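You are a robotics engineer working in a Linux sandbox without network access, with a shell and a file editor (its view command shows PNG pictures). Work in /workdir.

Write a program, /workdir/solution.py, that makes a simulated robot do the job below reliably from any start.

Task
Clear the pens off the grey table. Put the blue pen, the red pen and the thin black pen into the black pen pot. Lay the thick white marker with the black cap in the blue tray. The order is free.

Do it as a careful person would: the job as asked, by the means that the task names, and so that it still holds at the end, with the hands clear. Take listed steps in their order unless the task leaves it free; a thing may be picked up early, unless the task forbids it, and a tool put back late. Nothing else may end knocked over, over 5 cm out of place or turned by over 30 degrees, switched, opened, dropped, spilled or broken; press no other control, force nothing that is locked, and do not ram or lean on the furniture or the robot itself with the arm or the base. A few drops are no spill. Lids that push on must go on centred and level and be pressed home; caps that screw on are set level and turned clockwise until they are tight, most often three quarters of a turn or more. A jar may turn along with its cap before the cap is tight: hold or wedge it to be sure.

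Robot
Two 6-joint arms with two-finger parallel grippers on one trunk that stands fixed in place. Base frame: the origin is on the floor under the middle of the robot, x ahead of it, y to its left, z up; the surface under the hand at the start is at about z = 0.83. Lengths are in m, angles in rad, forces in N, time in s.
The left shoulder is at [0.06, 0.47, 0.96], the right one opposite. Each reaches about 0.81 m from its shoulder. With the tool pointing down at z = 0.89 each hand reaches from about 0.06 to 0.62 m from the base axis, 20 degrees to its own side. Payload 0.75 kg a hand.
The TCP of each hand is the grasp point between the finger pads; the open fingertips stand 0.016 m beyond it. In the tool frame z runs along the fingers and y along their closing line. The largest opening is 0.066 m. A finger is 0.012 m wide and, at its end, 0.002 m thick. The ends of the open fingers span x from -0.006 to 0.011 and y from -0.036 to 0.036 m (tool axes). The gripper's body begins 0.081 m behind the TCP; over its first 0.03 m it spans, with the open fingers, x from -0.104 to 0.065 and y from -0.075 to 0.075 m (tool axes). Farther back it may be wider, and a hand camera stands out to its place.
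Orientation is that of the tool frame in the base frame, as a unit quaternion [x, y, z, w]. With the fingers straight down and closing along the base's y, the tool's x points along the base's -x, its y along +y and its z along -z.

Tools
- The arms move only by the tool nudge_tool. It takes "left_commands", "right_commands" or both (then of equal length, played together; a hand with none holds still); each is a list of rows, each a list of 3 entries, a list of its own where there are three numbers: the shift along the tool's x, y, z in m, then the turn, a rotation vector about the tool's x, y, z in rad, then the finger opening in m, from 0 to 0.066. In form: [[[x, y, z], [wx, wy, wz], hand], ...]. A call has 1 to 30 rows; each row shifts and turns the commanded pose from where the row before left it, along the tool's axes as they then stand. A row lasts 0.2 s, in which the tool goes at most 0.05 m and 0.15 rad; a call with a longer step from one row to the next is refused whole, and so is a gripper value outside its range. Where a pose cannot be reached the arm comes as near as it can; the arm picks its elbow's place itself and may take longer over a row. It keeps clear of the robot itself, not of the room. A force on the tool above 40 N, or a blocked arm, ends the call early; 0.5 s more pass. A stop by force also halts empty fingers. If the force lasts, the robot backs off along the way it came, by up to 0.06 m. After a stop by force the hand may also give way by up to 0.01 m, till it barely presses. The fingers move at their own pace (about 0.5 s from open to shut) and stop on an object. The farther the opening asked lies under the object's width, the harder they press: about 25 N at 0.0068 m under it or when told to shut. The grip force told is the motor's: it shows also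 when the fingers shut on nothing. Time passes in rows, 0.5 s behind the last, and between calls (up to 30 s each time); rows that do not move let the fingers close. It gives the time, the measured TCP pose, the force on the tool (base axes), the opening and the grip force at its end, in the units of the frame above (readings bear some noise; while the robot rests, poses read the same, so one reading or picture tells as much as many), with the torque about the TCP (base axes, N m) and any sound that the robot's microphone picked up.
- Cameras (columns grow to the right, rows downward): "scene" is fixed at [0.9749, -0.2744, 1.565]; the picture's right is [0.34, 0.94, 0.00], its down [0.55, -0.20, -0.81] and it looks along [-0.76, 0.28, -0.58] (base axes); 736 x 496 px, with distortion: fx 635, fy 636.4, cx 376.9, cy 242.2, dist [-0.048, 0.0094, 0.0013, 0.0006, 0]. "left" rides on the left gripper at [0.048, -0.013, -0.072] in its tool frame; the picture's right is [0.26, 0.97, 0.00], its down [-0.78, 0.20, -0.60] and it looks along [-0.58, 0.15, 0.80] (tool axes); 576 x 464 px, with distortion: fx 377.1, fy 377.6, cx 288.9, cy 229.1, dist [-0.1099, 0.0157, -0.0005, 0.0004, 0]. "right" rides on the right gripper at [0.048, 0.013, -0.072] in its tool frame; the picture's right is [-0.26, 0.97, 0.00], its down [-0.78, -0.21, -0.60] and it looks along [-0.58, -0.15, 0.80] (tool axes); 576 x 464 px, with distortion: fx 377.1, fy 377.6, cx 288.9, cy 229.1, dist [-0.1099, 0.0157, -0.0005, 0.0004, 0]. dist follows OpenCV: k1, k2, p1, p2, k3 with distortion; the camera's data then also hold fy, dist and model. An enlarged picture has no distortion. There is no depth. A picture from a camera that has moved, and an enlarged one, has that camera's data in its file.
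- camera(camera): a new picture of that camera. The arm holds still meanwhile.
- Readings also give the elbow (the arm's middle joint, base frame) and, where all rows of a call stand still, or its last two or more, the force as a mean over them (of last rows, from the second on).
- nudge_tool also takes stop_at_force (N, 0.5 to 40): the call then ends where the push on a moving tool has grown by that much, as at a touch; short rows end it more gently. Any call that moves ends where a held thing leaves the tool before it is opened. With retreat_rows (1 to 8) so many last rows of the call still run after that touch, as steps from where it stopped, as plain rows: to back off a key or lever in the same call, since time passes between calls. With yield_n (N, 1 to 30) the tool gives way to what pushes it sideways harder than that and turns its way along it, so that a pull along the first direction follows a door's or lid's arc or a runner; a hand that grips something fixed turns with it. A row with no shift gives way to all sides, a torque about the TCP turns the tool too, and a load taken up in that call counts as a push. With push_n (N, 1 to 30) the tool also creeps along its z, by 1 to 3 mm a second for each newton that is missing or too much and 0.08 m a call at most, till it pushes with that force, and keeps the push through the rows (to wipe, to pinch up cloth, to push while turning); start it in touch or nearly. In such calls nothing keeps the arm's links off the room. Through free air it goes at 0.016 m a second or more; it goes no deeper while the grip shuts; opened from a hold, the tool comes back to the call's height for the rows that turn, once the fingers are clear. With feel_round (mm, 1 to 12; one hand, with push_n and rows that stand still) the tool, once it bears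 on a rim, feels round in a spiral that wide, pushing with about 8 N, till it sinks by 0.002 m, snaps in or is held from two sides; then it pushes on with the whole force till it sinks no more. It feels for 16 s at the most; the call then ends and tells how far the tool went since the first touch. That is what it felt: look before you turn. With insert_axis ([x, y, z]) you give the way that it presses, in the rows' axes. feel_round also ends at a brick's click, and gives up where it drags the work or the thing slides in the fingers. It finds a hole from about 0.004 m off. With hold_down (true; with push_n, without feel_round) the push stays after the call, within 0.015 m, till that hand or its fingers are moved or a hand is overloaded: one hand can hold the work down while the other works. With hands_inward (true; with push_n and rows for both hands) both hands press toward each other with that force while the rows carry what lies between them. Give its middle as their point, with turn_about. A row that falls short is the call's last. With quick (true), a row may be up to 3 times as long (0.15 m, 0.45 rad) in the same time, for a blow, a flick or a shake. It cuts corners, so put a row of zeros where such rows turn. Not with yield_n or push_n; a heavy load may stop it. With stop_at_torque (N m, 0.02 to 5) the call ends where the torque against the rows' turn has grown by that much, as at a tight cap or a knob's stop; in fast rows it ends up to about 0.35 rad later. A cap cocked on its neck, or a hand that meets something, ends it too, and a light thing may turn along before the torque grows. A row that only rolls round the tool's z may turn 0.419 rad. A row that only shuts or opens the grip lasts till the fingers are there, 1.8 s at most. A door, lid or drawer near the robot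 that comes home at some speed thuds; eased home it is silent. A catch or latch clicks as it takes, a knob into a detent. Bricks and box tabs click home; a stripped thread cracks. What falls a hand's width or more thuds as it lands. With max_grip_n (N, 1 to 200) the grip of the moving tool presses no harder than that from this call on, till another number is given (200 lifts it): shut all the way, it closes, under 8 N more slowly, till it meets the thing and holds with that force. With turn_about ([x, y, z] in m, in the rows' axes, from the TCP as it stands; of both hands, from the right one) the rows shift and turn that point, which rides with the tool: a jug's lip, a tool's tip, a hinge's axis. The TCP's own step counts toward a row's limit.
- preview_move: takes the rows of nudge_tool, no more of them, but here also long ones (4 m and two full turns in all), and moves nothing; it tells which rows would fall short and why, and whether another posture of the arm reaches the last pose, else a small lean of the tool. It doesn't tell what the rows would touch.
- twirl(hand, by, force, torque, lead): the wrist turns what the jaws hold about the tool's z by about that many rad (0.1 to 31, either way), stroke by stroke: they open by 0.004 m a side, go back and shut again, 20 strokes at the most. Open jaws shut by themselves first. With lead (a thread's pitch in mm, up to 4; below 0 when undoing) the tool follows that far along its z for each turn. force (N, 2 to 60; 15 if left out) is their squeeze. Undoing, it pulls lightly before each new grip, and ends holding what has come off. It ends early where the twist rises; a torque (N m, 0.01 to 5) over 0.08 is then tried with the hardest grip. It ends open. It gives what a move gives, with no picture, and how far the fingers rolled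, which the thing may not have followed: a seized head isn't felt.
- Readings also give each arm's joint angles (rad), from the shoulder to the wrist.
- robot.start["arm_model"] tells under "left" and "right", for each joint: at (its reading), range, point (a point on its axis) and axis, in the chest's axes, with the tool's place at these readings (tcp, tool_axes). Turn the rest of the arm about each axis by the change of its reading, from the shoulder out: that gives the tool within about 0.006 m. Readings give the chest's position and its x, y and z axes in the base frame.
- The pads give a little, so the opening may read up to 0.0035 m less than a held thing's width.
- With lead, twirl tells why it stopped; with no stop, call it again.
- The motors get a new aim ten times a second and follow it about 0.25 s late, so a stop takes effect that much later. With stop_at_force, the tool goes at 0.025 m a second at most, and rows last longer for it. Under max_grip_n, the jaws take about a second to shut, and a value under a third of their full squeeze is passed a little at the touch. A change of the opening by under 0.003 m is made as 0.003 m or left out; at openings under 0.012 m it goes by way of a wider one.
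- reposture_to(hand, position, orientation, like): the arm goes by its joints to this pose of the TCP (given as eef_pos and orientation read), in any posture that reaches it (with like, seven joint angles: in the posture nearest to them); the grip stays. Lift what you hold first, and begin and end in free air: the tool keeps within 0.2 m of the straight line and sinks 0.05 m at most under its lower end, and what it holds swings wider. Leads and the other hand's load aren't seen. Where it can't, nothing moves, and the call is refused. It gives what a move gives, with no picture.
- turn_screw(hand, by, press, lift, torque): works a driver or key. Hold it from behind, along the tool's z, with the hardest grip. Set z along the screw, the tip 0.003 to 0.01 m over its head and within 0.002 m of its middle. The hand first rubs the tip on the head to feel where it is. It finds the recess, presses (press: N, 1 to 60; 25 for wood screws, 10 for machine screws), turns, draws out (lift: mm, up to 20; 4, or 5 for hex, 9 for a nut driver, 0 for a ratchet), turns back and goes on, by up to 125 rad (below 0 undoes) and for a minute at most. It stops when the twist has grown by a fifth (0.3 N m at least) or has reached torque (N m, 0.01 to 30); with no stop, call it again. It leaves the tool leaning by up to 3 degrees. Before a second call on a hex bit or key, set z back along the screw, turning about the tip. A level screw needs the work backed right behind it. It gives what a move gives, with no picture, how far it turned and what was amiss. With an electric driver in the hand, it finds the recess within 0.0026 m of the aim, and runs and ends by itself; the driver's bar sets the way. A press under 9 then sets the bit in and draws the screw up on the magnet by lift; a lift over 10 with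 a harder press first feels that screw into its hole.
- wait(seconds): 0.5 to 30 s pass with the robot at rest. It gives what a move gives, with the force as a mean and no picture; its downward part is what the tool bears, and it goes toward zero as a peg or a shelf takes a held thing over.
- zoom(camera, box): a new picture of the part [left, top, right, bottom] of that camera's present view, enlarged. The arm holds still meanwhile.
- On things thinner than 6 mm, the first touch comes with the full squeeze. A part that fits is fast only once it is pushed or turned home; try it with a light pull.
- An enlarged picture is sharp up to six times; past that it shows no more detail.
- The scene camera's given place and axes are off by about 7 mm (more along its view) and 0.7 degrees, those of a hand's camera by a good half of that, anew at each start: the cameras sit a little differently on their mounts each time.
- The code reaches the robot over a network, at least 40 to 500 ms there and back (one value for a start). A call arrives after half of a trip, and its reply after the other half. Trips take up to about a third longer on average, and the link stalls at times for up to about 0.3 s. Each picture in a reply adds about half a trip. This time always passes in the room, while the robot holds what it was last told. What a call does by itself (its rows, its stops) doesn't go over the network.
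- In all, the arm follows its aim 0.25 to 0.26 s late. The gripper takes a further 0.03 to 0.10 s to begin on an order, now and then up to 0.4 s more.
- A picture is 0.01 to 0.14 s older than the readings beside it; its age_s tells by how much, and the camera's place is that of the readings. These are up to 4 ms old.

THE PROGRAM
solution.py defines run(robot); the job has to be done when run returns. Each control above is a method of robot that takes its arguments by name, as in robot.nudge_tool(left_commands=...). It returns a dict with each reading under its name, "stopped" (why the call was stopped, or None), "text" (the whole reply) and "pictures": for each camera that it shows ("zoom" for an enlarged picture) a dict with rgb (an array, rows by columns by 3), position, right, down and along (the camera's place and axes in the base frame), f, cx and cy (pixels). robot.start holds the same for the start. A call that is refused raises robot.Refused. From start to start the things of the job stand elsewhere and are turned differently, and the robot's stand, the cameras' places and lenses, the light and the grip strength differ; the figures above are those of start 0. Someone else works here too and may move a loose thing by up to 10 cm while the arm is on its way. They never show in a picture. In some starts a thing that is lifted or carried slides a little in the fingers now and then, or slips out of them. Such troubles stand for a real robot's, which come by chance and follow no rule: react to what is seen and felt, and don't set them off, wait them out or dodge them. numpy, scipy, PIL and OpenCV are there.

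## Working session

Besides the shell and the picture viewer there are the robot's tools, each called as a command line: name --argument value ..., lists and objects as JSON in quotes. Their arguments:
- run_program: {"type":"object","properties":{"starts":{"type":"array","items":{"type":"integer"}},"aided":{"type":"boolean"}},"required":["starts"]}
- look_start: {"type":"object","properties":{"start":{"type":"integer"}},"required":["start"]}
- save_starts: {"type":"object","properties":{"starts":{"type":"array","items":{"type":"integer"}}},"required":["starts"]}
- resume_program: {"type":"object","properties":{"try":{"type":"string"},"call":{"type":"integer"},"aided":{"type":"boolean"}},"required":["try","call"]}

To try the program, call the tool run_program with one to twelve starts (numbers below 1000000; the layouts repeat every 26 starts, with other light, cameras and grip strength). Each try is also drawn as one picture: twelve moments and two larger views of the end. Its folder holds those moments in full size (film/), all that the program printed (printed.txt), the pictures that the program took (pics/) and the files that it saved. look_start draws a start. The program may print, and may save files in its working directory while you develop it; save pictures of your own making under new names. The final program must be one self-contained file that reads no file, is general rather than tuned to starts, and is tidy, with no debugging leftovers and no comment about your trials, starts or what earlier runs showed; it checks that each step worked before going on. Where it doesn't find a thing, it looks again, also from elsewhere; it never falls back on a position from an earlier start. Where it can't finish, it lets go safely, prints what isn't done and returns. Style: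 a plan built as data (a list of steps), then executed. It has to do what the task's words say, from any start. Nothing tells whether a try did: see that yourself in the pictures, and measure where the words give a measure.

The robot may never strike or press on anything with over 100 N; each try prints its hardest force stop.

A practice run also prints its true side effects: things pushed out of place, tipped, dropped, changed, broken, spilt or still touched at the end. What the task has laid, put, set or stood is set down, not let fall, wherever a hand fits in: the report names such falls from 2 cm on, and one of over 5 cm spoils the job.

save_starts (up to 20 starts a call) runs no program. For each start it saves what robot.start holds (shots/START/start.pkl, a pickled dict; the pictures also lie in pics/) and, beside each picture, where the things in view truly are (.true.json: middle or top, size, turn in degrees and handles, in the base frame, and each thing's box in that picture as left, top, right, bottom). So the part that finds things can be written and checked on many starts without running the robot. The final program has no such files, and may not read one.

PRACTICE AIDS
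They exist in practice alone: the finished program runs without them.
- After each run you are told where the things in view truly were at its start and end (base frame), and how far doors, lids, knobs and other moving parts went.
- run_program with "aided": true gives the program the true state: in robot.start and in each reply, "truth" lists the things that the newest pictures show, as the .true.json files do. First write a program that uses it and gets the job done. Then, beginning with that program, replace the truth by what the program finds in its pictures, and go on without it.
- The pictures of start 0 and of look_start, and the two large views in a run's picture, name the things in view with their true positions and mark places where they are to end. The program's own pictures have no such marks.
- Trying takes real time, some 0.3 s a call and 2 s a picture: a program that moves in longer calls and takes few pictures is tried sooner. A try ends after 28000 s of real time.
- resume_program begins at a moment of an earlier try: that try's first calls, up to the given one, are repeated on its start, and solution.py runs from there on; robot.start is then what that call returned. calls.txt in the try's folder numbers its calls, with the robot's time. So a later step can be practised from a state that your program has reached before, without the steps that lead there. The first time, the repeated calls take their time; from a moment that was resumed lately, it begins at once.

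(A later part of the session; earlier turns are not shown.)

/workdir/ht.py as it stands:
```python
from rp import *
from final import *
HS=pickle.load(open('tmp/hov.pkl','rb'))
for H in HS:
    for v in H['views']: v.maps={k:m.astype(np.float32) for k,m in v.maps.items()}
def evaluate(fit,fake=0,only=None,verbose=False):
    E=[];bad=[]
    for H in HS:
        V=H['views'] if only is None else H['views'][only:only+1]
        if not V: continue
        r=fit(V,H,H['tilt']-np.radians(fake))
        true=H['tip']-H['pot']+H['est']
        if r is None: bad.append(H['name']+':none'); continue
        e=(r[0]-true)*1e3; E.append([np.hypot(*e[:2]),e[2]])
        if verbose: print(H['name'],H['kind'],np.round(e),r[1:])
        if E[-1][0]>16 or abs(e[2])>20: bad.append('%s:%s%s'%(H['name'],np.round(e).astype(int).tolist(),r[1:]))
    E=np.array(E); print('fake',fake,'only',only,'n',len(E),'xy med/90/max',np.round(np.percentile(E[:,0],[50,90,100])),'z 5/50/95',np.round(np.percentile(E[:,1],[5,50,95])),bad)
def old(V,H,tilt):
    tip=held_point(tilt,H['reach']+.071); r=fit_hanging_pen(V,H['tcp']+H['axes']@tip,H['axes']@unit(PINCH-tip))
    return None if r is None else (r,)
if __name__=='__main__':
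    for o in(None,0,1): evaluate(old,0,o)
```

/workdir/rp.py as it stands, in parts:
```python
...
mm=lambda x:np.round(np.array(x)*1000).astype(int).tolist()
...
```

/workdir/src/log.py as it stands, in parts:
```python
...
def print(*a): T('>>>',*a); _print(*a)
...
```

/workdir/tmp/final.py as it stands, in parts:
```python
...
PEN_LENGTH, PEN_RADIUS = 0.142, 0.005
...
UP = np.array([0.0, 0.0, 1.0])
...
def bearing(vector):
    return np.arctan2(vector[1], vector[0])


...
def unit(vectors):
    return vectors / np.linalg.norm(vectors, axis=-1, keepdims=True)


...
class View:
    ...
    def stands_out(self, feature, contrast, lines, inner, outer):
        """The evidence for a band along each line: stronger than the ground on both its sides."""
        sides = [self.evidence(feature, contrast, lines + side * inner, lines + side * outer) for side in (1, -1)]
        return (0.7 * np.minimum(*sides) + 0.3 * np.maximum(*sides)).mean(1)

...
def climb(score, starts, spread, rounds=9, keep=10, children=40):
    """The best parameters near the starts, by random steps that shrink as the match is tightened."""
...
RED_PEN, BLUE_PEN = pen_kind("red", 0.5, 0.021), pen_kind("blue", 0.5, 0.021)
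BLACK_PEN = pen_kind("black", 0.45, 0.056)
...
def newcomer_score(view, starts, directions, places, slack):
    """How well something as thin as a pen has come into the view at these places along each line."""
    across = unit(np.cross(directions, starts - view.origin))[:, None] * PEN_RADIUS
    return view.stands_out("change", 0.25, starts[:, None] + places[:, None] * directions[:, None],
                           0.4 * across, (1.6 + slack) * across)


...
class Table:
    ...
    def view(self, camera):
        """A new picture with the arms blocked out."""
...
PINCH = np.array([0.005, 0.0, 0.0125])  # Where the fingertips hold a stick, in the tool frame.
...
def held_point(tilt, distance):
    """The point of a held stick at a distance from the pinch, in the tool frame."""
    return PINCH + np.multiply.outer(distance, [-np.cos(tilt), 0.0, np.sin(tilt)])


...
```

```bash
cd /workdir && cat > h2.py <<'EOF'
from ht import *
KIND={'red':RED_PEN,'blue':BLUE_PEN,'blac':BLACK_PEN}
def make(sz=0.012,sxy=0.018,top=0.06,start=0.012,beyond=0.5,rot=0,wz=1.0,N=30000,contrast=0.25,pw=0.08):
  def fit(V,H,tilt):
    axes=H['axes']; pinch=H['tcp']+axes@PINCH; L=H['reach']+.071
    spread=np.array([sxy,sxy,sz,0.15,0.05])
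    def ns(view,starts,directions,places,slack):
        across = unit(np.cross(directions, starts - view.origin))[:, None] * PEN_RADIUS
        return view.stands_out("change", contrast, starts[:, None] + places[:, None] * directions[:, None],0.4 * across, (1.6 + slack) * across)
    def lines(v):
        a=tilt+v[:,3]; down=unit(np.column_stack([-np.cos(a),v[:,4],np.sin(a)]))@axes.T
        return pinch+v[:,:3]+down*L,-down
    def matches(v,slack):
        l=lines(v)
        return np.array([ns(w,*l,np.linspace(start,top,10),slack)-beyond*ns(w,*l,np.linspace(-0.03,0,6),slack) for w in V])
    def score(v,slack):
        u=(v/spread)**2
        return np.array([1,wz][:len(V)])@matches(v,slack)-0.02*u[:,[0,1,2,4]].sum(1)-pw*np.log1p(u[:,3])
    g=np.random.default_rng(0).normal(size=(N,5))*spread; g[N//3:,3]*=4
    best,val=climb(score,g[np.argsort(-score(g,1))[:10]],0.4*spread,rounds=11)
    m=matches(best[None],0)[:,0]
    return (lines(best[None])[0][0],round(np.degrees(tilt+best[3]-H['tilt'])),np.round(m,2).tolist()) if m.max()>0.5 else None
  return fit
if __name__=='__main__':
    evaluate(make(),0,verbose=True); evaluate(make(),35); evaluate(make(),-35)
EOF
time python3 h2.py
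```

```text
009s1/41 red [-1.  3. -4.] (0, [1.0, 1.0099999904632568])
009s1/96 blac [-5.  5.  3.] (-9, [0.7699999809265137, 0.9399999976158142])
009s1/150 blue [1. 2. 1.] (-3, [1.0099999904632568, 1.0])
009s2/73 blac [-1.  0. -2.] (-2, [1.0, 1.0299999713897705])
009s2/132 red [ 0. -1.  2.] (2, [1.0199999809265137, 1.0499999523162842])
009s2/184 blue [-3. -0.  0.] (-2, [1.0099999904632568, 1.0499999523162842])
009s3/81 red [ 1. -2. -4.] (-4, [1.0299999713897705, 0.5400000214576721])
009s3/134 blac [1. 3. 0.] (4, [0.9800000190734863, 0.5699999928474426])
009s3/184 blue [ 2.  7. 29.] (-10, [1.0700000524520874, 1.0099999904632568])
009s4/69 red [ -7. -13.  -5.] (-1, [1.0, 1.0800000429153442])
009s4/126 blac [-6. -4.  4.] (5, [1.0199999809265137, 1.0800000429153442])
009s4/180 blue [ 2.  2. -2.] (1, [1.0099999904632568, 1.0199999809265137])
010s11/72 blac [-3.  0.  2.] (-1, [1.0, 1.0399999618530273])
010s11/136 red [ 2.  0. -4.] (1, [1.0, 1.0399999618530273])
010s11/219 blue [-2.  0. -2.] (-1, [1.0199999809265137, 1.0299999713897705])
010s5/72 red [-3. -2. -0.] (-3, [1.100000023841858, 0.9900000095367432])
010s5/132 blue [ 8. -2.  9.] (1, [1.0, 0.9700000286102295])
010s5/201 blac [ 7. -2. 11.] (1, [1.0199999809265137, 1.0099999904632568])
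010s6/72 blac [-0. -5. 13.] (1, [1.0399999618530273, 1.0299999713897705])
010s6/129 red [-0. -9. -5.] (1, [0.9900000095367432, 0.9800000190734863])
010s6/187 blue [-2. -2.  2.] (-1, [1.0099999904632568, 1.0700000524520874])
010s7/81 blue [ 10. -13.  23.] (1, [1.0099999904632568, 0.9800000190734863])
010s7/138 red [ 12. -16.  26.] (0, [0.9700000286102295, 0.9599999785423279])
010s7/235 blac [ 7. -9. 15.] (-1, [0.9300000071525574, 0.8299999833106995])
010s8/80 blue [ -5. -12.  17.] (1, [0.9399999976158142, 0.9900000095367432])
010s8/157 blac [  3. -13.  12.] (0, [1.0099999904632568, 1.059999942779541])
010s8/212 red [-6.  0.  0.] (3, [0.9900000095367432, 1.0199999809265137])
010s9/68 blue [ 5. -2.  5.] (1, [1.0099999904632568, 1.0499999523162842])
010s9/126 blac [ 2. -2.  7.] (-3, [0.9700000286102295, 0.8899999856948853])
010s9/183 red [4. 0. 6.] (1, [0.9599999785423279, 0.8700000047683716])
011s12/77 blac [-5. -0.  4.] (-4, [0.9599999785423279, 0.8899999856948853])
011s12/133 blue [ 0.  2. -3.] (0, [1.0, 1.0800000429153442])
011s12/190 red [5. 4. 8.] (-1, [1.0399999618530273, 0.949999988079071])
011s13/36 blac [-6. -3. 29.] (-1, [1.0499999523162842, 0.9800000190734863])
011s13/90 red [-2. -0. -5.] (-3, [0.9700000286102295, 1.0199999809265137])
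011s13/148 blue [-8.  5. 18.] (1, [1.0299999713897705, 0.9900000095367432])
011s14/37 blac [ 1. -7.  3.] (4, [0.6600000262260437, 0.6899999976158142])
011s14/89 blue [ -3. -18.  21.] (2, [0.9900000095367432, 1.0099999904632568])
011s14/142 red [-3. -3. -5.] (-4, [1.0099999904632568, 1.0499999523162842])
011s15/36 red [-3. 10.  8.] (0, [1.0099999904632568])
011s15/91 blue [-3. 10.  5.] (-1, [1.0199999809265137])
011s15/146 blac [-4. -1. 12.] (0, [1.0199999809265137, 0.9900000095367432])
011s16/85 blue [ 5. -2. 10.] (1, [1.0099999904632568, 1.0])
011s16/139 red [-4. -0.  0.] (-1, [1.059999942779541, 1.0199999809265137])
011s16/203 blac [-3. -3.  0.] (0, [1.0299999713897705, 1.0399999618530273])
011s17/57 blac [-0.  3. -1.] (-3, [1.0099999904632568, 1.0199999809265137])
011s17/171 blue [-5. 10. 14.] (3, [0.9700000286102295, 0.15000000596046448])
011s17/300 red [-7. 17. 23.] (-2, [0.9900000095367432, 0.15000000596046448])
012s18/96 blac [-7. -1.  6.] (2, [1.0399999618530273, 0.6600000262260437])
012s18/151 blue [-10.   2.  -5.] (-2, [1.0099999904632568, 1.0099999904632568])
012s18/213 red [-5.  2. -3.] (-2, [1.059999942779541, 1.059999942779541])
012s19/71 blue [-6. 15. -4.] (0, [1.0399999618530273, 0.9900000095367432])
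012s19/128 blac [ -4.  12. -13.] (4, [1.0499999523162842, 1.0])
012s19/186 red [ 2. 11. -3.] (-8, [0.949999988079071, 0.9800000190734863])
012s20/79 blac [ 0. -5.  9.] (0, [0.9900000095367432, 1.059999942779541])
012s20/137 blue [ 0. -2. 10.] (1, [1.0099999904632568, 1.0099999904632568])
012s20/243 red [ 0.  0. -1.] (2, [0.9700000286102295, 1.0399999618530273])
012s21/41 red [ 7. -3. 10.] (-4, [0.9399999976158142, 0.949999988079071])
012s21/100 blac [-3. -5. 26.] (5, [0.8700000047683716, 1.0800000429153442])
012s21/157 blue [ 1. -7. 17.] (3, [1.0700000524520874, 0.9700000286102295])
012s22/68 red [  9. -13.   8.] (46, [0.9599999785423279, 0.33000001311302185])
012s22/133 blac [ 1. -3.  2.] (-2, [0.9800000190734863, 0.8100000023841858])
012s22/201 blue [ 1. -2.  4.] (-8, [0.9900000095367432, 0.949999988079071])
012s22/277 red [  6.  25. -25.] (-3, [0.6299999952316284, 0.3499999940395355])
012s23/35 blac [ 4.  5. -2.] (2, [0.8600000143051147, 0.8899999856948853])
012s23/118 red [12. -1. 14.] (1, [1.0399999618530273, 1.0])
012s23/215 blue [-23.  -3.   3.] (-22, [0.5799999833106995, 0.8799999952316284])
fake 0 only None n 67 xy med/90/max [ 6. 16. 26.] z 5/50/95 [-5.  3. 25.] ['009s3/184:[2, 7, 29](-10, [1.0700000524520874, 1.0099999904632568])', '010s7/81:[10, -13, 23](1, [1.0099999904632568, 0.9800000190734863])', '010s7/138:[12, -16, 26](0, [0.9700000286102295, 0.9599999785423279])', '011s13/36:[-6, -3, 29](-1, [1.0499999523162842, 0.9800000190734863])', '011s14/89:[-3, -18, 21](2, [0.9900000095367432, 1.0099999904632568])', '011s17/300:[-7, 17, 23](-2, [0.9900000095367432, 0.15000000596046448])', '012s19/71:[-6, 15, -4](0, [1.0399999618530273, 0.9900000095367432])', '012s21/100:[-3, -5, 26](5, [0.8700000047683716, 1.0800000429153442])', '012s22/277:[6, 25, -25](-3, [0.6299999952316284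, 0.3499999940395355])', '012s23/215:[-23, -3, 3](-22, [0.5799999833106995, 0.8799999952316284])']
fake 35 only None n 67 xy med/90/max [ 6. 16. 32.] z 5/50/95 [-5.  4. 27.] ['009s3/134:[-4, 2, 28](-12, [0.699999988079071, 1.0499999523162842])', '009s3/184:[2, 7, 29](-10, [1.0700000524520874, 1.0099999904632568])', '010s7/81:[8, -15, 20](0, [0.9399999976158142, 0.9300000071525574])', '011s13/36:[-6, -3, 29](-2, [1.0399999618530273, 0.9100000262260437])', '011s14/37:[-5, -1, 26](-7, [0.47999998927116394, 0.7799999713897705])', '011s14/89:[-4, -18, 21](2, [0.9900000095367432, 0.9700000286102295])', '011s15/36:[-5, 15, 10](-3, [1.0299999713897705])', '011s17/300:[-7, 15, 21](-2, [1.0, 0.15000000596046448])', '012s19/186:[1, 32, 19](-15, [0.8700000047683716, 0.7799999713897705])', '012s21/100:[-7, -4, 28](2, [0.8799999952316284, 1.0299999713897705])', '012s22/277:[2, 28, -24](-15, [0.7200000286102295, 0.3799999952316284])', '012s23/215:[-28, -3, 4](-31, [0.550000011920929, 0.800000011920929])']
fake -35 only None n 67 xy med/90/max [ 6. 15. 73.] z 5/50/95 [-5.  5. 23.] ['010s7/81:[11, -14, 26](3, [0.9800000190734863, 1.0])', '010s7/138:[13, -18, 30](2, [0.9800000190734863, 0.9700000286102295])', '010s7/235:[11, -12, 16](3, [0.9399999976158142, 0.7900000214576721])', '011s12/190:[9, 7, 24](9, [0.9100000262260437, 1.059999942779541])', '011s14/89:[2, -11, 20](7, [0.9900000095367432, 1.0199999809265137])', '011s17/300:[-5, 15, 20](0, [0.9399999976158142, 0.15000000596046448])', '012s21/100:[-1, -4, 32](11, [0.9599999785423279, 0.949999988079071])', '012s22/277:[37, -63, 13](31, [0.12999999523162842, 0.75])', '012s23/118:[22, 4, 5](13, [1.0, 0.9800000190734863])', '012s23/215:[-20, -5, 6](-19, [0.5899999737739563, 0.7799999713897705])']
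real	1m6.899s
user	0m59.905s
sys	0m10.606s
```

```bash
cd /workdir && cat > h3.py <<'EOF'
from ht import *
def single(w,H,tilt,start=0.006,N=12000,top=0.06):
    axes=H['axes']; pinch=H['tcp']+axes@PINCH; L=H['reach']+.071
    spread=np.array([0.018,0.018,0.012,0.15,0.05])
    def lines(v):
        a=tilt+v[:,3]; down=unit(np.column_stack([-np.cos(a),v[:,4],np.sin(a)]))@axes.T
        return pinch+v[:,:3]+down*L,-down
    def match(v,slack):
        l=lines(v)
        return newcomer_score(w,*l,np.linspace(start,top,12),slack)-0.5*newcomer_score(w,*l,np.linspace(-0.025,0,6),slack)
    def score(v,slack):
        u=(v/spread)**2
        return match(v,slack)-0.012*u[:,[0,1,2,4]].sum(1)-0.05*np.log1p(u[:,3])
    g=np.random.default_rng(0).normal(size=(N,5))*spread; g[N//2:,3]*=4
    best,val=climb(score,g[np.argsort(-score(g,1))[:10]],0.4*spread,rounds=11)
    tip,up=lines(best[None])
    return tip[0],up[0],best,match(best[None],0)[0],val
if __name__=='__main__':
  R={}
  for H in HS:
    true=H['tip']-H['pot']+H['est']; nom=H['tcp']+H['axes']@held_point(H['tilt'],H['reach']+.071); out=[]
    for w in H['views']:
        tip,up,b,m,val=single(w,H,H['tilt']); ray=unit(tip-w.origin); side=unit(np.cross(ray,UP)); upv=np.cross(side,ray); e=(tip-true)*1e3
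        out.append('el%3.0f az%4.0f side%+3.0f up%+3.0f piv%+3.0f m%.2f'%(np.degrees(np.arcsin(-ray[2])),np.degrees(bearing(ray)),e@side,e@upv,np.degrees(b[3]),m))
    print(H['name'].ljust(11),H['kind'].ljust(4),str(mm(true-nom)).ljust(16),' | '.join(out))
EOF
time python3 h3.py
```

```text
009s1/41    red  [4, -3, 1]       el 39 az  98 side -1 up -1 piv -1 m0.99 | el 38 az 170 side +3 up +2 piv -1 m1.00
009s1/96    blac [-16, -11, -6]   el 36 az 111 side -3 up+11 piv-11 m0.81 | el 38 az 171 side +2 up -1 piv -0 m1.00
009s1/150   blue [-21, -5, -6]    el 37 az 110 side +3 up +4 piv -2 m0.99 | el 38 az 171 side +2 up +1 piv -1 m0.99
009s2/73    blac [-9, -14, 20]    el 34 az 100 side -1 up +1 piv -1 m0.99 | el 34 az -28 side -1 up -1 piv +0 m1.00
009s2/132   red  [-14, 8, -7]     el 36 az  84 side +0 up +1 piv +2 m1.00 | el 36 az -27 side +1 up +3 piv -1 m1.05
009s2/184   blue [-21, -18, 7]    el 36 az  97 side -2 up +1 piv -1 m1.00 | el 35 az -29 side +1 up +1 piv -2 m1.02
009s3/81    red  [-18, 13, 26]    el 39 az -77 side -3 up +2 piv -3 m1.00 | el 59 az 169 side +2 up+14 piv-20 m0.81
009s3/134   blac [-1, 3, -5]      el 40 az -76 side -5 up +3 piv +6 m0.98 | el 61 az 170 side +0 up+19 piv-14 m1.08
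009s3/184   blue [-2, 6, -4]      el 37 az  89 side +5 up +1 piv -2 m1.02 | el 60 az 169 side +6 up+29 piv-18 m1.03
009s4/69    red  [11, 4, 3]       el 33 az -82 side +7 up +4 piv -2 m0.97 | el 49 az-109 side +3 up +7 piv -2 m1.08
009s4/126   blac [4, -6, -21]     el 35 az -81 side +7 up +6 piv +4 m1.03 | el 50 az-109 side +4 up +7 piv +4 m1.05
009s4/180   blue [17, -5, -9]     el 46 az  84 side +5 up +4 piv +4 m1.00 | el 50 az-108 side -3 up +0 piv +5 m1.00
010s11/72   blac [-4, 7, -13]     el 45 az  90 side -3 up +1 piv +0 m1.00 | el 47 az 179 side +2 up +7 piv -0 m1.03
010s11/136  red  [6, 2, -4]       el 47 az -89 side -1 up -3 piv +0 m1.00 | el 48 az-180 side +1 up -0 piv +1 m1.02
010s11/219  blue [-16, 10, -9]    el 45 az  90 side -1 up +1 piv -1 m1.01 | el 47 az 179 side -0 up +1 piv +1 m1.02
010s5/72    red  [-8, 5, 1]       el 49 az -67 side +7 up +5 piv -5 m1.06 | el 42 az 176 side +1 up -1 piv +1 m1.00
010s5/132   blue [-10, 5, -21]    el 38 az  67 side +6 up +3 piv +1 m1.05 | el 44 az 176 side -2 up +0 piv +4 m0.97
010s5/201   blac [0, -4, -6]      el 38 az  67 side +8 up+12 piv +3 m1.02 | el 44 az 177 side -1 up +4 piv -1 m1.01
010s6/72    blac [11, -2, -12]    el 51 az  62 side +1 up +4 piv +0 m1.02 | el 53 az-116 side -1 up+17 piv -3 m1.06
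010s6/129   red  [-13, -2, 4]     el 35 az -87 side +1 up +2 piv -1 m1.00 | el 52 az-118 side -1 up +2 piv -5 m0.98
010s6/187   blue [4, 9, -6]       el 47 az  63 side -0 up -0 piv -2 m0.99 | el 53 az-117 side -2 up +7 piv -3 m1.09
010s7/81    blue [6, -2, -2]      el 34 az  75 side+11 up +5 piv +3 m1.01 | el 52 az 135 side -3 up +5 piv +2 m1.00
010s7/138   red  [1, 5, -1]       el 35 az  76 side +7 up -1 piv -4 m0.99 | el 52 az 135 side -3 up +3 piv +2 m0.98
010s7/235   blac [0, 2, -3]       el 36 az  74 side +9 up -1 piv +0 m1.00 | el 52 az 135 side +0 up +5 piv +2 m0.83
010s8/80    blue [28, 21, -21]    el 32 az  69 side -0 up +7 piv +3 m0.94 | el 43 az 103 side -4 up +4 piv +4 m1.02
010s8/157   blac [-7, 21, -16]    el 36 az  70 side +7 up +2 piv -1 m0.98 | el 44 az 106 side -1 up -2 piv -2 m1.04
010s8/212   red  [5, 5, 4]        el 49 az -84 side +7 up -1 piv +5 m1.07 | el 44 az 106 side -4 up -3 piv +3 m1.05
010s9/68    blue [15, -11, 7]     el 34 az  82 side +3 up +1 piv -1 m0.98 | el 60 az 134 side +3 up -0 piv +2 m1.02
010s9/126   blac [-12, -4, -23]   el 33 az  81 side +3 up+12 piv +1 m0.96 | el 59 az 136 side -2 up +8 piv-10 m0.98
010s9/183   red  [0, -1, -10]     el 34 az  83 side +3 up +6 piv -3 m0.98 | el 58 az 135 side +2 up+21 piv -4 m0.75
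011s12/77   blac [-12, 0, -9]     el 37 az  99 side -2 up -1 piv -2 m1.01 | el 64 az-140 side +2 up+11 piv -7 m1.09
011s12/133  blue [-11, 1, -8]     el 36 az  99 side -1 up -1 piv -1 m0.98 | el 65 az-140 side +1 up -3 piv +0 m1.10
011s12/190  red  [-10, 1, -3]     el 50 az-102 side -4 up +2 piv -0 m1.02 | el 64 az-140 side +1 up +5 piv -1 m1.01
011s13/36   blac [4, -14, -6]     el 47 az  98 side -6 up+20 piv -1 m1.05 | el 58 az 152 side -7 up+31 piv-10 m1.01
011s13/90   red  [7, -1, 8]       el 43 az-101 side -1 up -7 piv -2 m1.04 | el 59 az 150 side -1 up +2 piv -1 m1.04
011s13/148  blue [2, -23, -11]    el 46 az  96 side -6 up+19 piv +1 m1.10 | el 59 az 152 side +4 up +5 piv -0 m0.98
011s14/37   blac [-2, -9, -3]     el 38 az 107 side -1 up +3 piv +3 m0.69 | el 43 az-129 side -0 up+32 piv -6 m0.80
011s14/89   blue [-1, -6, -2]     el 37 az  93 side +1 up+14 piv +5 m1.00 | el 44 az-128 side -8 up+23 piv +4 m0.94
011s14/142  red  [7, -9, 4]       el 47 az-101 side +1 up -1 piv -1 m0.98 | el 45 az-128 side +0 up +0 piv -3 m1.04
011s15/36   red  [12, -6, -12]    el 32 az -79 side +0 up +3 piv -0 m0.99
011s15/91   blue [4, -3, -7]      el 33 az -80 side +1 up +2 piv -2 m1.00
011s15/146  blac [-7, -11, -7]    el 44 az  89 side -9 up+13 piv -6 m1.04 | el 57 az  30 side -1 up +1 piv -0 m0.99
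011s16/85   blue [3, -7, -4]      el 33 az  95 side +7 up+13 piv +4 m1.04 | el 37 az 164 side -2 up +3 piv -2 m1.02
011s16/139  red  [0, -5, 0]       el 50 az -90 side +5 up +4 piv -1 m1.05 | el 38 az 163 side +1 up +3 piv +2 m1.02
011s16/203  blac [-3, -4, -9]     el 35 az  95 side -3 up -0 piv -1 m1.02 | el 37 az 163 side -3 up +3 piv -2 m1.02
011s17/57   blac [5, 2, -7]       el 38 az  84 side +1 up -0 piv -2 m1.04 | el 37 az  37 side -2 up +4 piv -5 m1.01
011s17/171  blue [18, 1, -17]     el 43 az -68 side +1 up +5 piv +2 m0.97 | el 37 az  39 side-42 up-13 piv -4 m0.36
011s17/300  red  [14, -20, -15]   el 44 az -69 side +0 up +7 piv -2 m0.95 | el 38 az  38 side-35 up-20 piv -2 m0.55
012s18/96   blac [6, 11, -11]     el 38 az  74 side -6 up +3 piv -0 m1.04 | el 41 az 173 side -0 up +5 piv +7 m0.73
012s18/151  blue [4, 16, 1]       el 34 az  76 side -9 up -1 piv -1 m0.99 | el 40 az 172 side +2 up -2 piv +1 m1.06
012s18/213  red  [15, -12, -14]   el 36 az -82 side +4 up -4 piv -1 m1.04 | el 41 az 174 side +2 up +1 piv +1 m1.05
012s19/71   blue [0, -15, 8]      el 48 az  52 side-13 up +8 piv +0 m1.03 | el 43 az  92 side -5 up +4 piv +0 m1.02
012s19/128  blac [0, -16, -5]     el 49 az  53 side-10 up -1 piv +5 m1.03 | el 43 az  92 side -4 up +1 piv +3 m1.01
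012s19/186  red  [-5, -13, 8]     el 44 az -98 side -2 up -5 piv -9 m0.99 | el 43 az  92 side -3 up -0 piv -4 m1.03
012s20/79   blac [6, 4, -21]      el 37 az  65 side +3 up +5 piv -1 m1.00 | el 44 az 153 side -5 up +6 piv +3 m1.05
012s20/137  blue [17, 7, -7]      el 35 az  67 side -3 up +4 piv -3 m1.04 | el 44 az 151 side -3 up +9 piv +1 m0.99
012s20/243  red  [-2, -1, 5]      el 36 az -75 side +3 up +6 piv +3 m1.01 | el 43 az 153 side +0 up -3 piv -1 m1.04
012s21/41   red  [4, -22, -8]     el 35 az -79 side -9 up +7 piv -2 m0.99 | el 62 az 163 side +0 up+15 piv -7 m1.10
012s21/100  blac [-8, -13, -23]   el 49 az  59 side -0 up+27 piv +8 m1.11 | el 61 az 163 side -5 up+17 piv -5 m1.08
012s21/157  blue [1, -14, -4]     el 37 az  82 side +3 up+10 piv +0 m1.10 | el 61 az 164 side -7 up+10 piv -1 m1.06
012s22/68   red  [99, -6, 18]     el 30 az -70 side -6 up +1 piv+39 m1.00 | el 49 az -60 side+85 up-45 piv -9 m0.54
012s22/133  blac [7, -13, -10]    el 34 az -83 side -1 up +6 piv -3 m0.97 | el 49 az -61 side +2 up -3 piv +2 m0.86
012s22/201  blue [8, -14, -11]    el 33 az -83 side -2 up +8 piv -5 m0.97 | el 49 az -61 side +3 up -1 piv -2 m0.89
012s22/277  red  [-5, 8, 12]      el 48 az  77 side +4 up-12 piv -2 m0.58 | el 46 az -61 side -1 up+64 piv+33 m0.77
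012s23/35   blac [30, -22, 14]    el 31 az  98 side +8 up -2 piv -0 m0.97 | el 46 az 167 side +2 up+18 piv -1 m0.96
012s23/118  red  [-29, 10, -3]    el 44 az-103 side-10 up+18 piv +3 m1.05 | el 46 az 165 side +6 up-11 piv +2 m1.00
012s23/215  blue [-10, -12, 28]   el 28 az 106 side-17 up +5 piv-10 m0.58 | el 43 az 167 side -7 up+19 piv-24 m0.93
real	0m16.086s
user	0m13.870s
sys	0m2.903s
```

```bash
cd /workdir && ls && wc -l src/*.py && cat build.sh && cat src/a_base.py src/b_arm.py
```

```text
build.sh
dev.py
e1.py
e2.py
eg.py
feas.py
h2.py
h3.py
hc.py
ht.py
hv.py
ins.py
kin.py
lg.py
mont.py
mv.py
ortho.py
pics
pv.py
rp.py
runs
sheet.py
shots
solution.py
src
start0
t1.py
t2.py
tl.py
tmp
touch.py
vc.py
vf.py
vh.py
vt.py
vz.py
   67 src/a_base.py
   90 src/b_arm.py
  150 src/c_drive.py
  414 src/d_see.py
  138 src/e_table.py
  119 src/f_plan.py
  365 src/g_job.py
   57 src/log.py
  112 src/x_aided.py
 1512 total
#!/bin/bash
cd /workdir
cat src/a_base.py src/b_arm.py src/c_drive.py src/d_see.py src/e_table.py src/f_plan.py src/g_job.py > tmp/final.py
if [ "$1" = final ]; then cp tmp/final.py solution.py; else cat tmp/final.py src/log.py > solution.py; fi
python3 -c "import ast;ast.parse(open('solution.py').read())" && wc -l solution.py
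"""Put the three pens into the pen pot and lay the marker in the blue tray.

Things are found by fitting their known shapes to the pictures: first in the scene camera's, then
from close by in a hand camera's. Heights are settled by touch. A pen is taken near one end with
slanted fingers, turned upright and stood in the pot while the other hand's camera watches.
"""
from dataclasses import dataclass
from itertools import product
from typing import Callable

import cv2
import numpy as np
from scipy.spatial.transform import Rotation

# ---------------------------------------------------------------- dimensions (m) and small helpers

TABLE_Z, TABLE_DEPTH = 0.83, 0.4
POT_RADIUS, POT_HEIGHT, POT_FLOOR = 0.039, 0.095, 0.003
TRAY_LENGTH, TRAY_WIDTH, TRAY_HEIGHT, TRAY_FLOOR = 0.215, 0.17, 0.022, 0.002
PEN_LENGTH, PEN_RADIUS = 0.142, 0.005
MARKER_LENGTH, MARKER_RADIUS = 0.135, 0.009
FULL_OPENING = 0.066
UP = np.array([0.0, 0.0, 1.0])
DEGREE = np.pi / 180


def spin(vector):
    return cv2.Rodrigues(np.asarray(vector, float))[0]


def spin_of(matrix):
    return Rotation.from_matrix(matrix).as_rotvec()


def heading(angles):
    """The level unit vector of each angle."""
    return np.stack([np.cos(angles), np.sin(angles), np.zeros_like(angles)], -1)


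def circle(count):
    return heading(np.arange(count) * 2 * np.pi / count)


def bearing(vector):
    return np.arctan2(vector[1], vector[0])


def length(vector):
    return float(np.linalg.norm(vector))


def unit(vectors):
    return vectors / np.linalg.norm(vectors, axis=-1, keepdims=True)


def at_height(point, z):
    return np.array([point[0], point[1], z])


def shortfall(value, wanted):
    """A cost that is 0 from the wanted value up and 1 at nothing."""
    return max(0.0, 1 - value / wanted) ** 2


class Trouble(Exception):
    """A step did not go as it should."""


# ---------------------------------------------------------------- arm geometry

SHOULDER = {"left": np.array([0.06, 0.47, 0.96]), "right": np.array([0.06, -0.47, 0.96])}
UPPER_ARM, FOREARM, HAND = np.array([0.06, 0.0, 0.3]), 0.3, 0.2
LONGEST_REACH = 0.596
WRIST_TO_TOOL = np.array([[0.0, 0.0, 1.0], [0.0, 1.0, 0.0], [-1.0, 0.0, 0.0]])
# Waist, shoulder, elbow, forearm roll, wrist bend and hand roll. The wrist stays bent to
# one side, so that no path between two postures crosses its singularity.
JOINT_LOW = np.array([-2.0, -1.7, 0.1, -2.6, 0.3, -2.92])
JOINT_HIGH = np.array([2.0, 1.17, 2.95, 2.6, 2.1, 2.92])
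# Balls (x, y, z, radius) in the tool frame; a finger's y counts from its pad.
FINGER_BALLS = np.array([[0.002, 0.001, 0.009, 0.007], [0.002, 0.008, -0.015, 0.014],
                         [0.0, 0.018, -0.048, 0.024], [0.0, 0.018, -0.075, 0.025]])
BODY_BALLS = np.array([[0.0, -0.055, -0.1, 0.025], [0.0, 0.0, -0.1, 0.03], [0.0, 0.055, -0.1, 0.025],
                       [0.048, 0.0, -0.088, 0.024], [-0.045, 0.0, -0.108, 0.03],
                       [-0.08, 0.0, -0.108, 0.032], [0.0, 0.0, -0.15, 0.04], [0.0, 0.0, -0.2, 0.045]])


def tool_axes(azimuth, tilt):
    """The tool with its camera facing the azimuth and its fingers tilted from down toward it."""
    return spin(UP * azimuth) @ spin([0, -tilt, 0]) @ np.diag([-1.0, 1.0, -1.0])


def forward(side, joints):
    """TCP, tool axes and elbow of a posture."""
    waist, shoulder, elbow, roll, bend, twist = joints
    plane = spin(UP * waist)
    elbow_at = SHOULDER[side] + plane @ spin([0, shoulder, 0]) @ UPPER_ARM
    forearm = plane @ spin([0, shoulder + elbow - np.pi / 2, 0])
    axes = forearm @ spin([roll, 0, 0]) @ spin([0, bend, 0]) @ spin([twist, 0, 0]) @ WRIST_TO_TOOL
    return elbow_at + FOREARM * forearm[:, 0] + HAND * axes[:, 2], axes, elbow_at


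def inverse(side, tcp, axes, slack=0.0):
    """The posture for a pose, or None if it lies beyond the limits."""
    wrist = tcp - HAND * axes[:, 2] - SHOULDER[side]
    span, upper = length(wrist), length(UPPER_ARM)
    if not 0.12 < span <= LONGEST_REACH + min(slack, 0.009):
        return None
    rise = np.arcsin(wrist[2] / span)
    at_shoulder = np.arccos((upper ** 2 + span ** 2 - FOREARM ** 2) / (2 * upper * span))
    at_wrist = np.arccos((FOREARM ** 2 + span ** 2 - upper ** 2) / (2 * FOREARM * span))
    shoulder = np.arctan2(UPPER_ARM[2], UPPER_ARM[0]) - rise - at_shoulder
    pitch = at_wrist - rise
    rest = (spin(UP * bearing(wrist)) @ spin([0, pitch, 0])).T @ axes @ WRIST_TO_TOOL.T
    joints = np.array([bearing(wrist), shoulder, pitch - shoulder + np.pi / 2,
                       np.arctan2(rest[1, 0], -rest[2, 0]), np.arccos(np.clip(rest[0, 0], -1, 1)),
                       np.arctan2(rest[0, 1], rest[0, 2])])
    inside = (joints >= JOINT_LOW - slack) & (joints <= JOINT_HIGH + slack)
    return joints if inside.all() else None


def strain(side, tcp, axes):
    """How near a pose is to the arm's limits: 0 at ease, infinite out of reach."""
    joints = inverse(side, tcp, axes)
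    if joints is None:
        return np.inf
    spare = np.minimum(joints - JOINT_LOW, JOINT_HIGH - joints)[3:]
    reach = LONGEST_REACH - length(tcp - HAND * axes[:, 2] - SHOULDER[side])
    return sum(shortfall(angle, 0.35) for angle in spare) + shortfall(reach, 0.05) + 2 * shortfall(reach, 0.018)


def hand_balls(tcp, axes, opening, load=None):
    """Balls that cover the hand, with those of what it holds."""
    fingers = FINGER_BALLS + [0, opening / 2, 0, 0]
    balls = np.vstack([fingers, fingers * [1, -1, 1, 1], BODY_BALLS] + ([] if load is None else [load]))
    return np.column_stack([tcp + balls[:, :3] @ axes.T, balls[:, 3]])


def arm_balls(side, joints, opening, load=None):
    """The hand's balls, followed by ten for the upper arm and the forearm."""
    tcp, axes, elbow = forward(side, joints)
    wrist = tcp - HAND * axes[:, 2]
    links = [[*(a + (b - a) * share), 0.045] for a, b in ((SHOULDER[side], elbow), (elbow, wrist))
             for share in (0.2, 0.4, 0.6, 0.8, 1.0)]
    return np.vstack([hand_balls(tcp, axes, opening, load), links])


def gap_to_cylinder(balls, centre, radius, top):
    across = np.linalg.norm(balls[:, :2] - centre[:2], axis=1) - radius
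    above = balls[:, 2] - top
    outside = np.hypot(np.maximum(across, 0), np.maximum(above, 0))
    return np.min(outside + np.minimum(np.maximum(across, above), 0) - balls[:, 3])


def gap_between(balls, others):
    apart = np.linalg.norm(balls[:, None, :3] - others[None, :, :3], axis=2)
    return np.min(apart - balls[:, None, 3] - others[None, :, 3])
```

```bash
cd /workdir && cat src/c_drive.py
```

```text
# ---------------------------------------------------------------- moving an arm

class Arm:
    """One arm: its readings, the pose it was last told, and moves made of rows."""

    def __init__(self, robot, side):
        self.robot, self.side = robot, side
        self.opening = FULL_OPENING
        self.load = None  # Balls in the tool frame that cover what it holds.
        self.partner = None
        self.read(robot.start)
        self.aim = (self.tcp, self.axes)

    def read(self, reply):
        self.tcp = np.array(reply[f"{self.side}_eef_pos"], float)
        self.axes = Rotation.from_quat(reply[f"{self.side}_orientation"]).as_matrix()
        self.width = reply[f"{self.side}_width"]
        self.push = reply[f"{self.side}_wrist_force"][2]  # Upward, with the joints' friction in it.
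        mirror = -1 if self.side == "left" else 1
        angles = np.delete(np.array(reply[f"{self.side}_joint angles"], float), 2)
        self.joints = angles * [mirror, 1, 1, mirror, 1, mirror]

    def balls(self):
        return arm_balls(self.side, self.joints, self.opening, self.load)

    def posture(self):
        """The joint angles of the pose it was last told."""
        joints = inverse(self.side, *self.aim, slack=0.25)
        return self.joints if joints is None else joints

    def follow(self, poses):
        """Play one row for each pose. Raises Trouble if the arm is stopped on the way."""
        for first in range(0, len(poses), 30):
            rows, (tcp, axes) = [], self.aim
            for next_tcp, next_axes in poses[first:first + 30]:
                rows.append([(axes.T @ (next_tcp - tcp)).tolist(),
                             spin_of(axes.T @ next_axes).tolist(), self.opening])
                tcp, axes = next_tcp, next_axes
            reply = self.robot.nudge_tool(**{f"{self.side}_commands": rows})
            self.read(reply)
            self.partner.read(reply)
            halted = reply["stopped"] or ("out of reach" if "out of reach" in reply["text"] else None)
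            self.aim = (self.tcp, self.axes) if halted else (tcp, axes)
            if halted:
                raise Trouble(f"the {self.side} arm was halted: {halted}")

    def line(self, tcp, axes=None, step=0.025):
        """Go straight to a pose."""
        from_tcp, from_axes = self.aim
        turn = np.zeros(3) if axes is None else spin_of(from_axes.T @ axes)
        count = int(max(length(tcp - from_tcp) / step, length(turn) / (4 * step))) + 1
        self.follow([(from_tcp + (tcp - from_tcp) * share, from_axes @ spin(turn * share))
                     for share in np.arange(1, count + 1) / count])

    def shift(self, vector, step=0.025):
        self.line(self.aim[0] + vector, step=step)

    def home_in(self, tcp, step=0.025):
        """Shift by what the TCP lacks of this place, so that the sag of the soft joints is made up."""
        self.shift(tcp - self.tcp, step)

    def swing(self, postures):
        """Go through finely spaced postures in rows of a moderate length."""
        poses = [forward(self.side, joints)[:2] for joints in postures]
        kept = []
        for pose, coming in zip(poses, poses[1:]):
            tcp, axes = kept[-1] if kept else self.aim
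            if length(coming[0] - tcp) > 0.032 or length(spin_of(axes.T @ coming[1])) > 0.125:
                kept.append(pose)
        self.follow(kept + poses[-1:])

    def rise(self, height):
        """Go straight up as far as the joints allow, and the rest of the height as they can."""
        (tcp, axes), postures = self.aim, [self.posture()]
        for risen in np.arange(0.005, height + 0.005, 0.005):
            joints = inverse(self.side, tcp + risen * UP, axes, slack=0.06)
            if joints is None:
                postures += spaced([postures[-1], raised(postures[-1], height - risen)], 0.025)
                break
            postures.append(joints)
        self.swing(postures)

    def feel_down(self, expected, margin=0.012):
        """Step down until the hand bears on something, within a margin of the TCP's expected height."""
        free, stalls = max(self.push, 4.0), 0
        while self.tcp[2] > expected - margin:
            before = self.tcp[2]
            self.shift(-0.003 * UP)
            sunk = before - self.tcp[2]
            stalls = stalls + 1 if sunk < 0.0005 else 0
            if stalls > 3 or sunk < 0.002 and self.push > free + 4.5:
                break
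            if sunk > 0.002:
                free = max(self.push, 4.0)
        if self.tcp[2] > expected + margin:
            raise Trouble("something is in the way under the hand")

    def ease_off(self, clearance=None):
        """After a touch, draw up until the hand no longer presses, or has risen by a clearance."""
        touched = self.tcp[2]
        for _ in range(10):
            self.shift(0.003 * UP)
            if self.tcp[2] - touched > (clearance or 0.0005) or not clearance and self.push < 1.0:
                break

    def set_fingers(self, opening):
        self.opening = opening
        self.follow([self.aim])


def raised(joints, rise):
    """The posture with the wrist higher, drawn in as far as the reach demands."""
    tcp, axes, _ = forward("left", joints)
    wrist = tcp - HAND * axes[:, 2] - SHOULDER["left"]
    height, upper = min(wrist[2] + rise, 0.45), length(UPPER_ARM)
    span = min(np.hypot(length(wrist[:2]), height), LONGEST_REACH - 0.01)
    slope = np.arcsin(height / span)
    shoulder = (np.arctan2(UPPER_ARM[2], UPPER_ARM[0]) - slope
                - np.arccos((upper ** 2 + span ** 2 - FOREARM ** 2) / (2 * upper * span)))
    pitch = np.arccos((FOREARM ** 2 + span ** 2 - upper ** 2) / (2 * FOREARM * span)) - slope
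    return np.r_[joints[0], shoulder, max(pitch - shoulder + np.pi / 2, JOINT_LOW[2]), joints[3:]]


def spaced(stops, spacing):
    path = [stops[0]]
    for a, b in zip(stops, stops[1:]):
        count = int(np.abs(b - a).sum() / spacing) + 1
        path += [a + (b - a) * share for share in np.arange(1, count + 1) / count]
    return path


def route(start, goal, gap, wanted=0.035):
    """Postures from start to goal by the lowest way that keeps the wanted gap to all things."""
    wanted = min(wanted, gap(start) - 0.004, gap(goal) - 0.004)
    ways = [[start, goal]]
    for rise in (0.04, 0.08, 0.12, 0.18, 0.25):
        high_start, high_goal = raised(start, rise), raised(goal, rise)
        ways += [[start, raised((start + goal) / 2, rise), goal], [start, high_start, high_goal, goal],
                 [start, high_start, np.r_[high_start[:3], goal[3:]], high_goal, goal],
                 [start, high_start, np.r_[high_goal[:3], start[3:]], high_goal, goal]]
    gaps = []
    for stops in ways:
        gaps.append(min(gap(joints) for joints in spaced(stops, 0.15)))
        if gaps[-1] >= wanted:
            break
    if max(gaps) < min(wanted, 0.005):
        raise Trouble("there is no clear way for the arm")
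    return spaced(ways[int(np.argmax(gaps))], 0.025)
```

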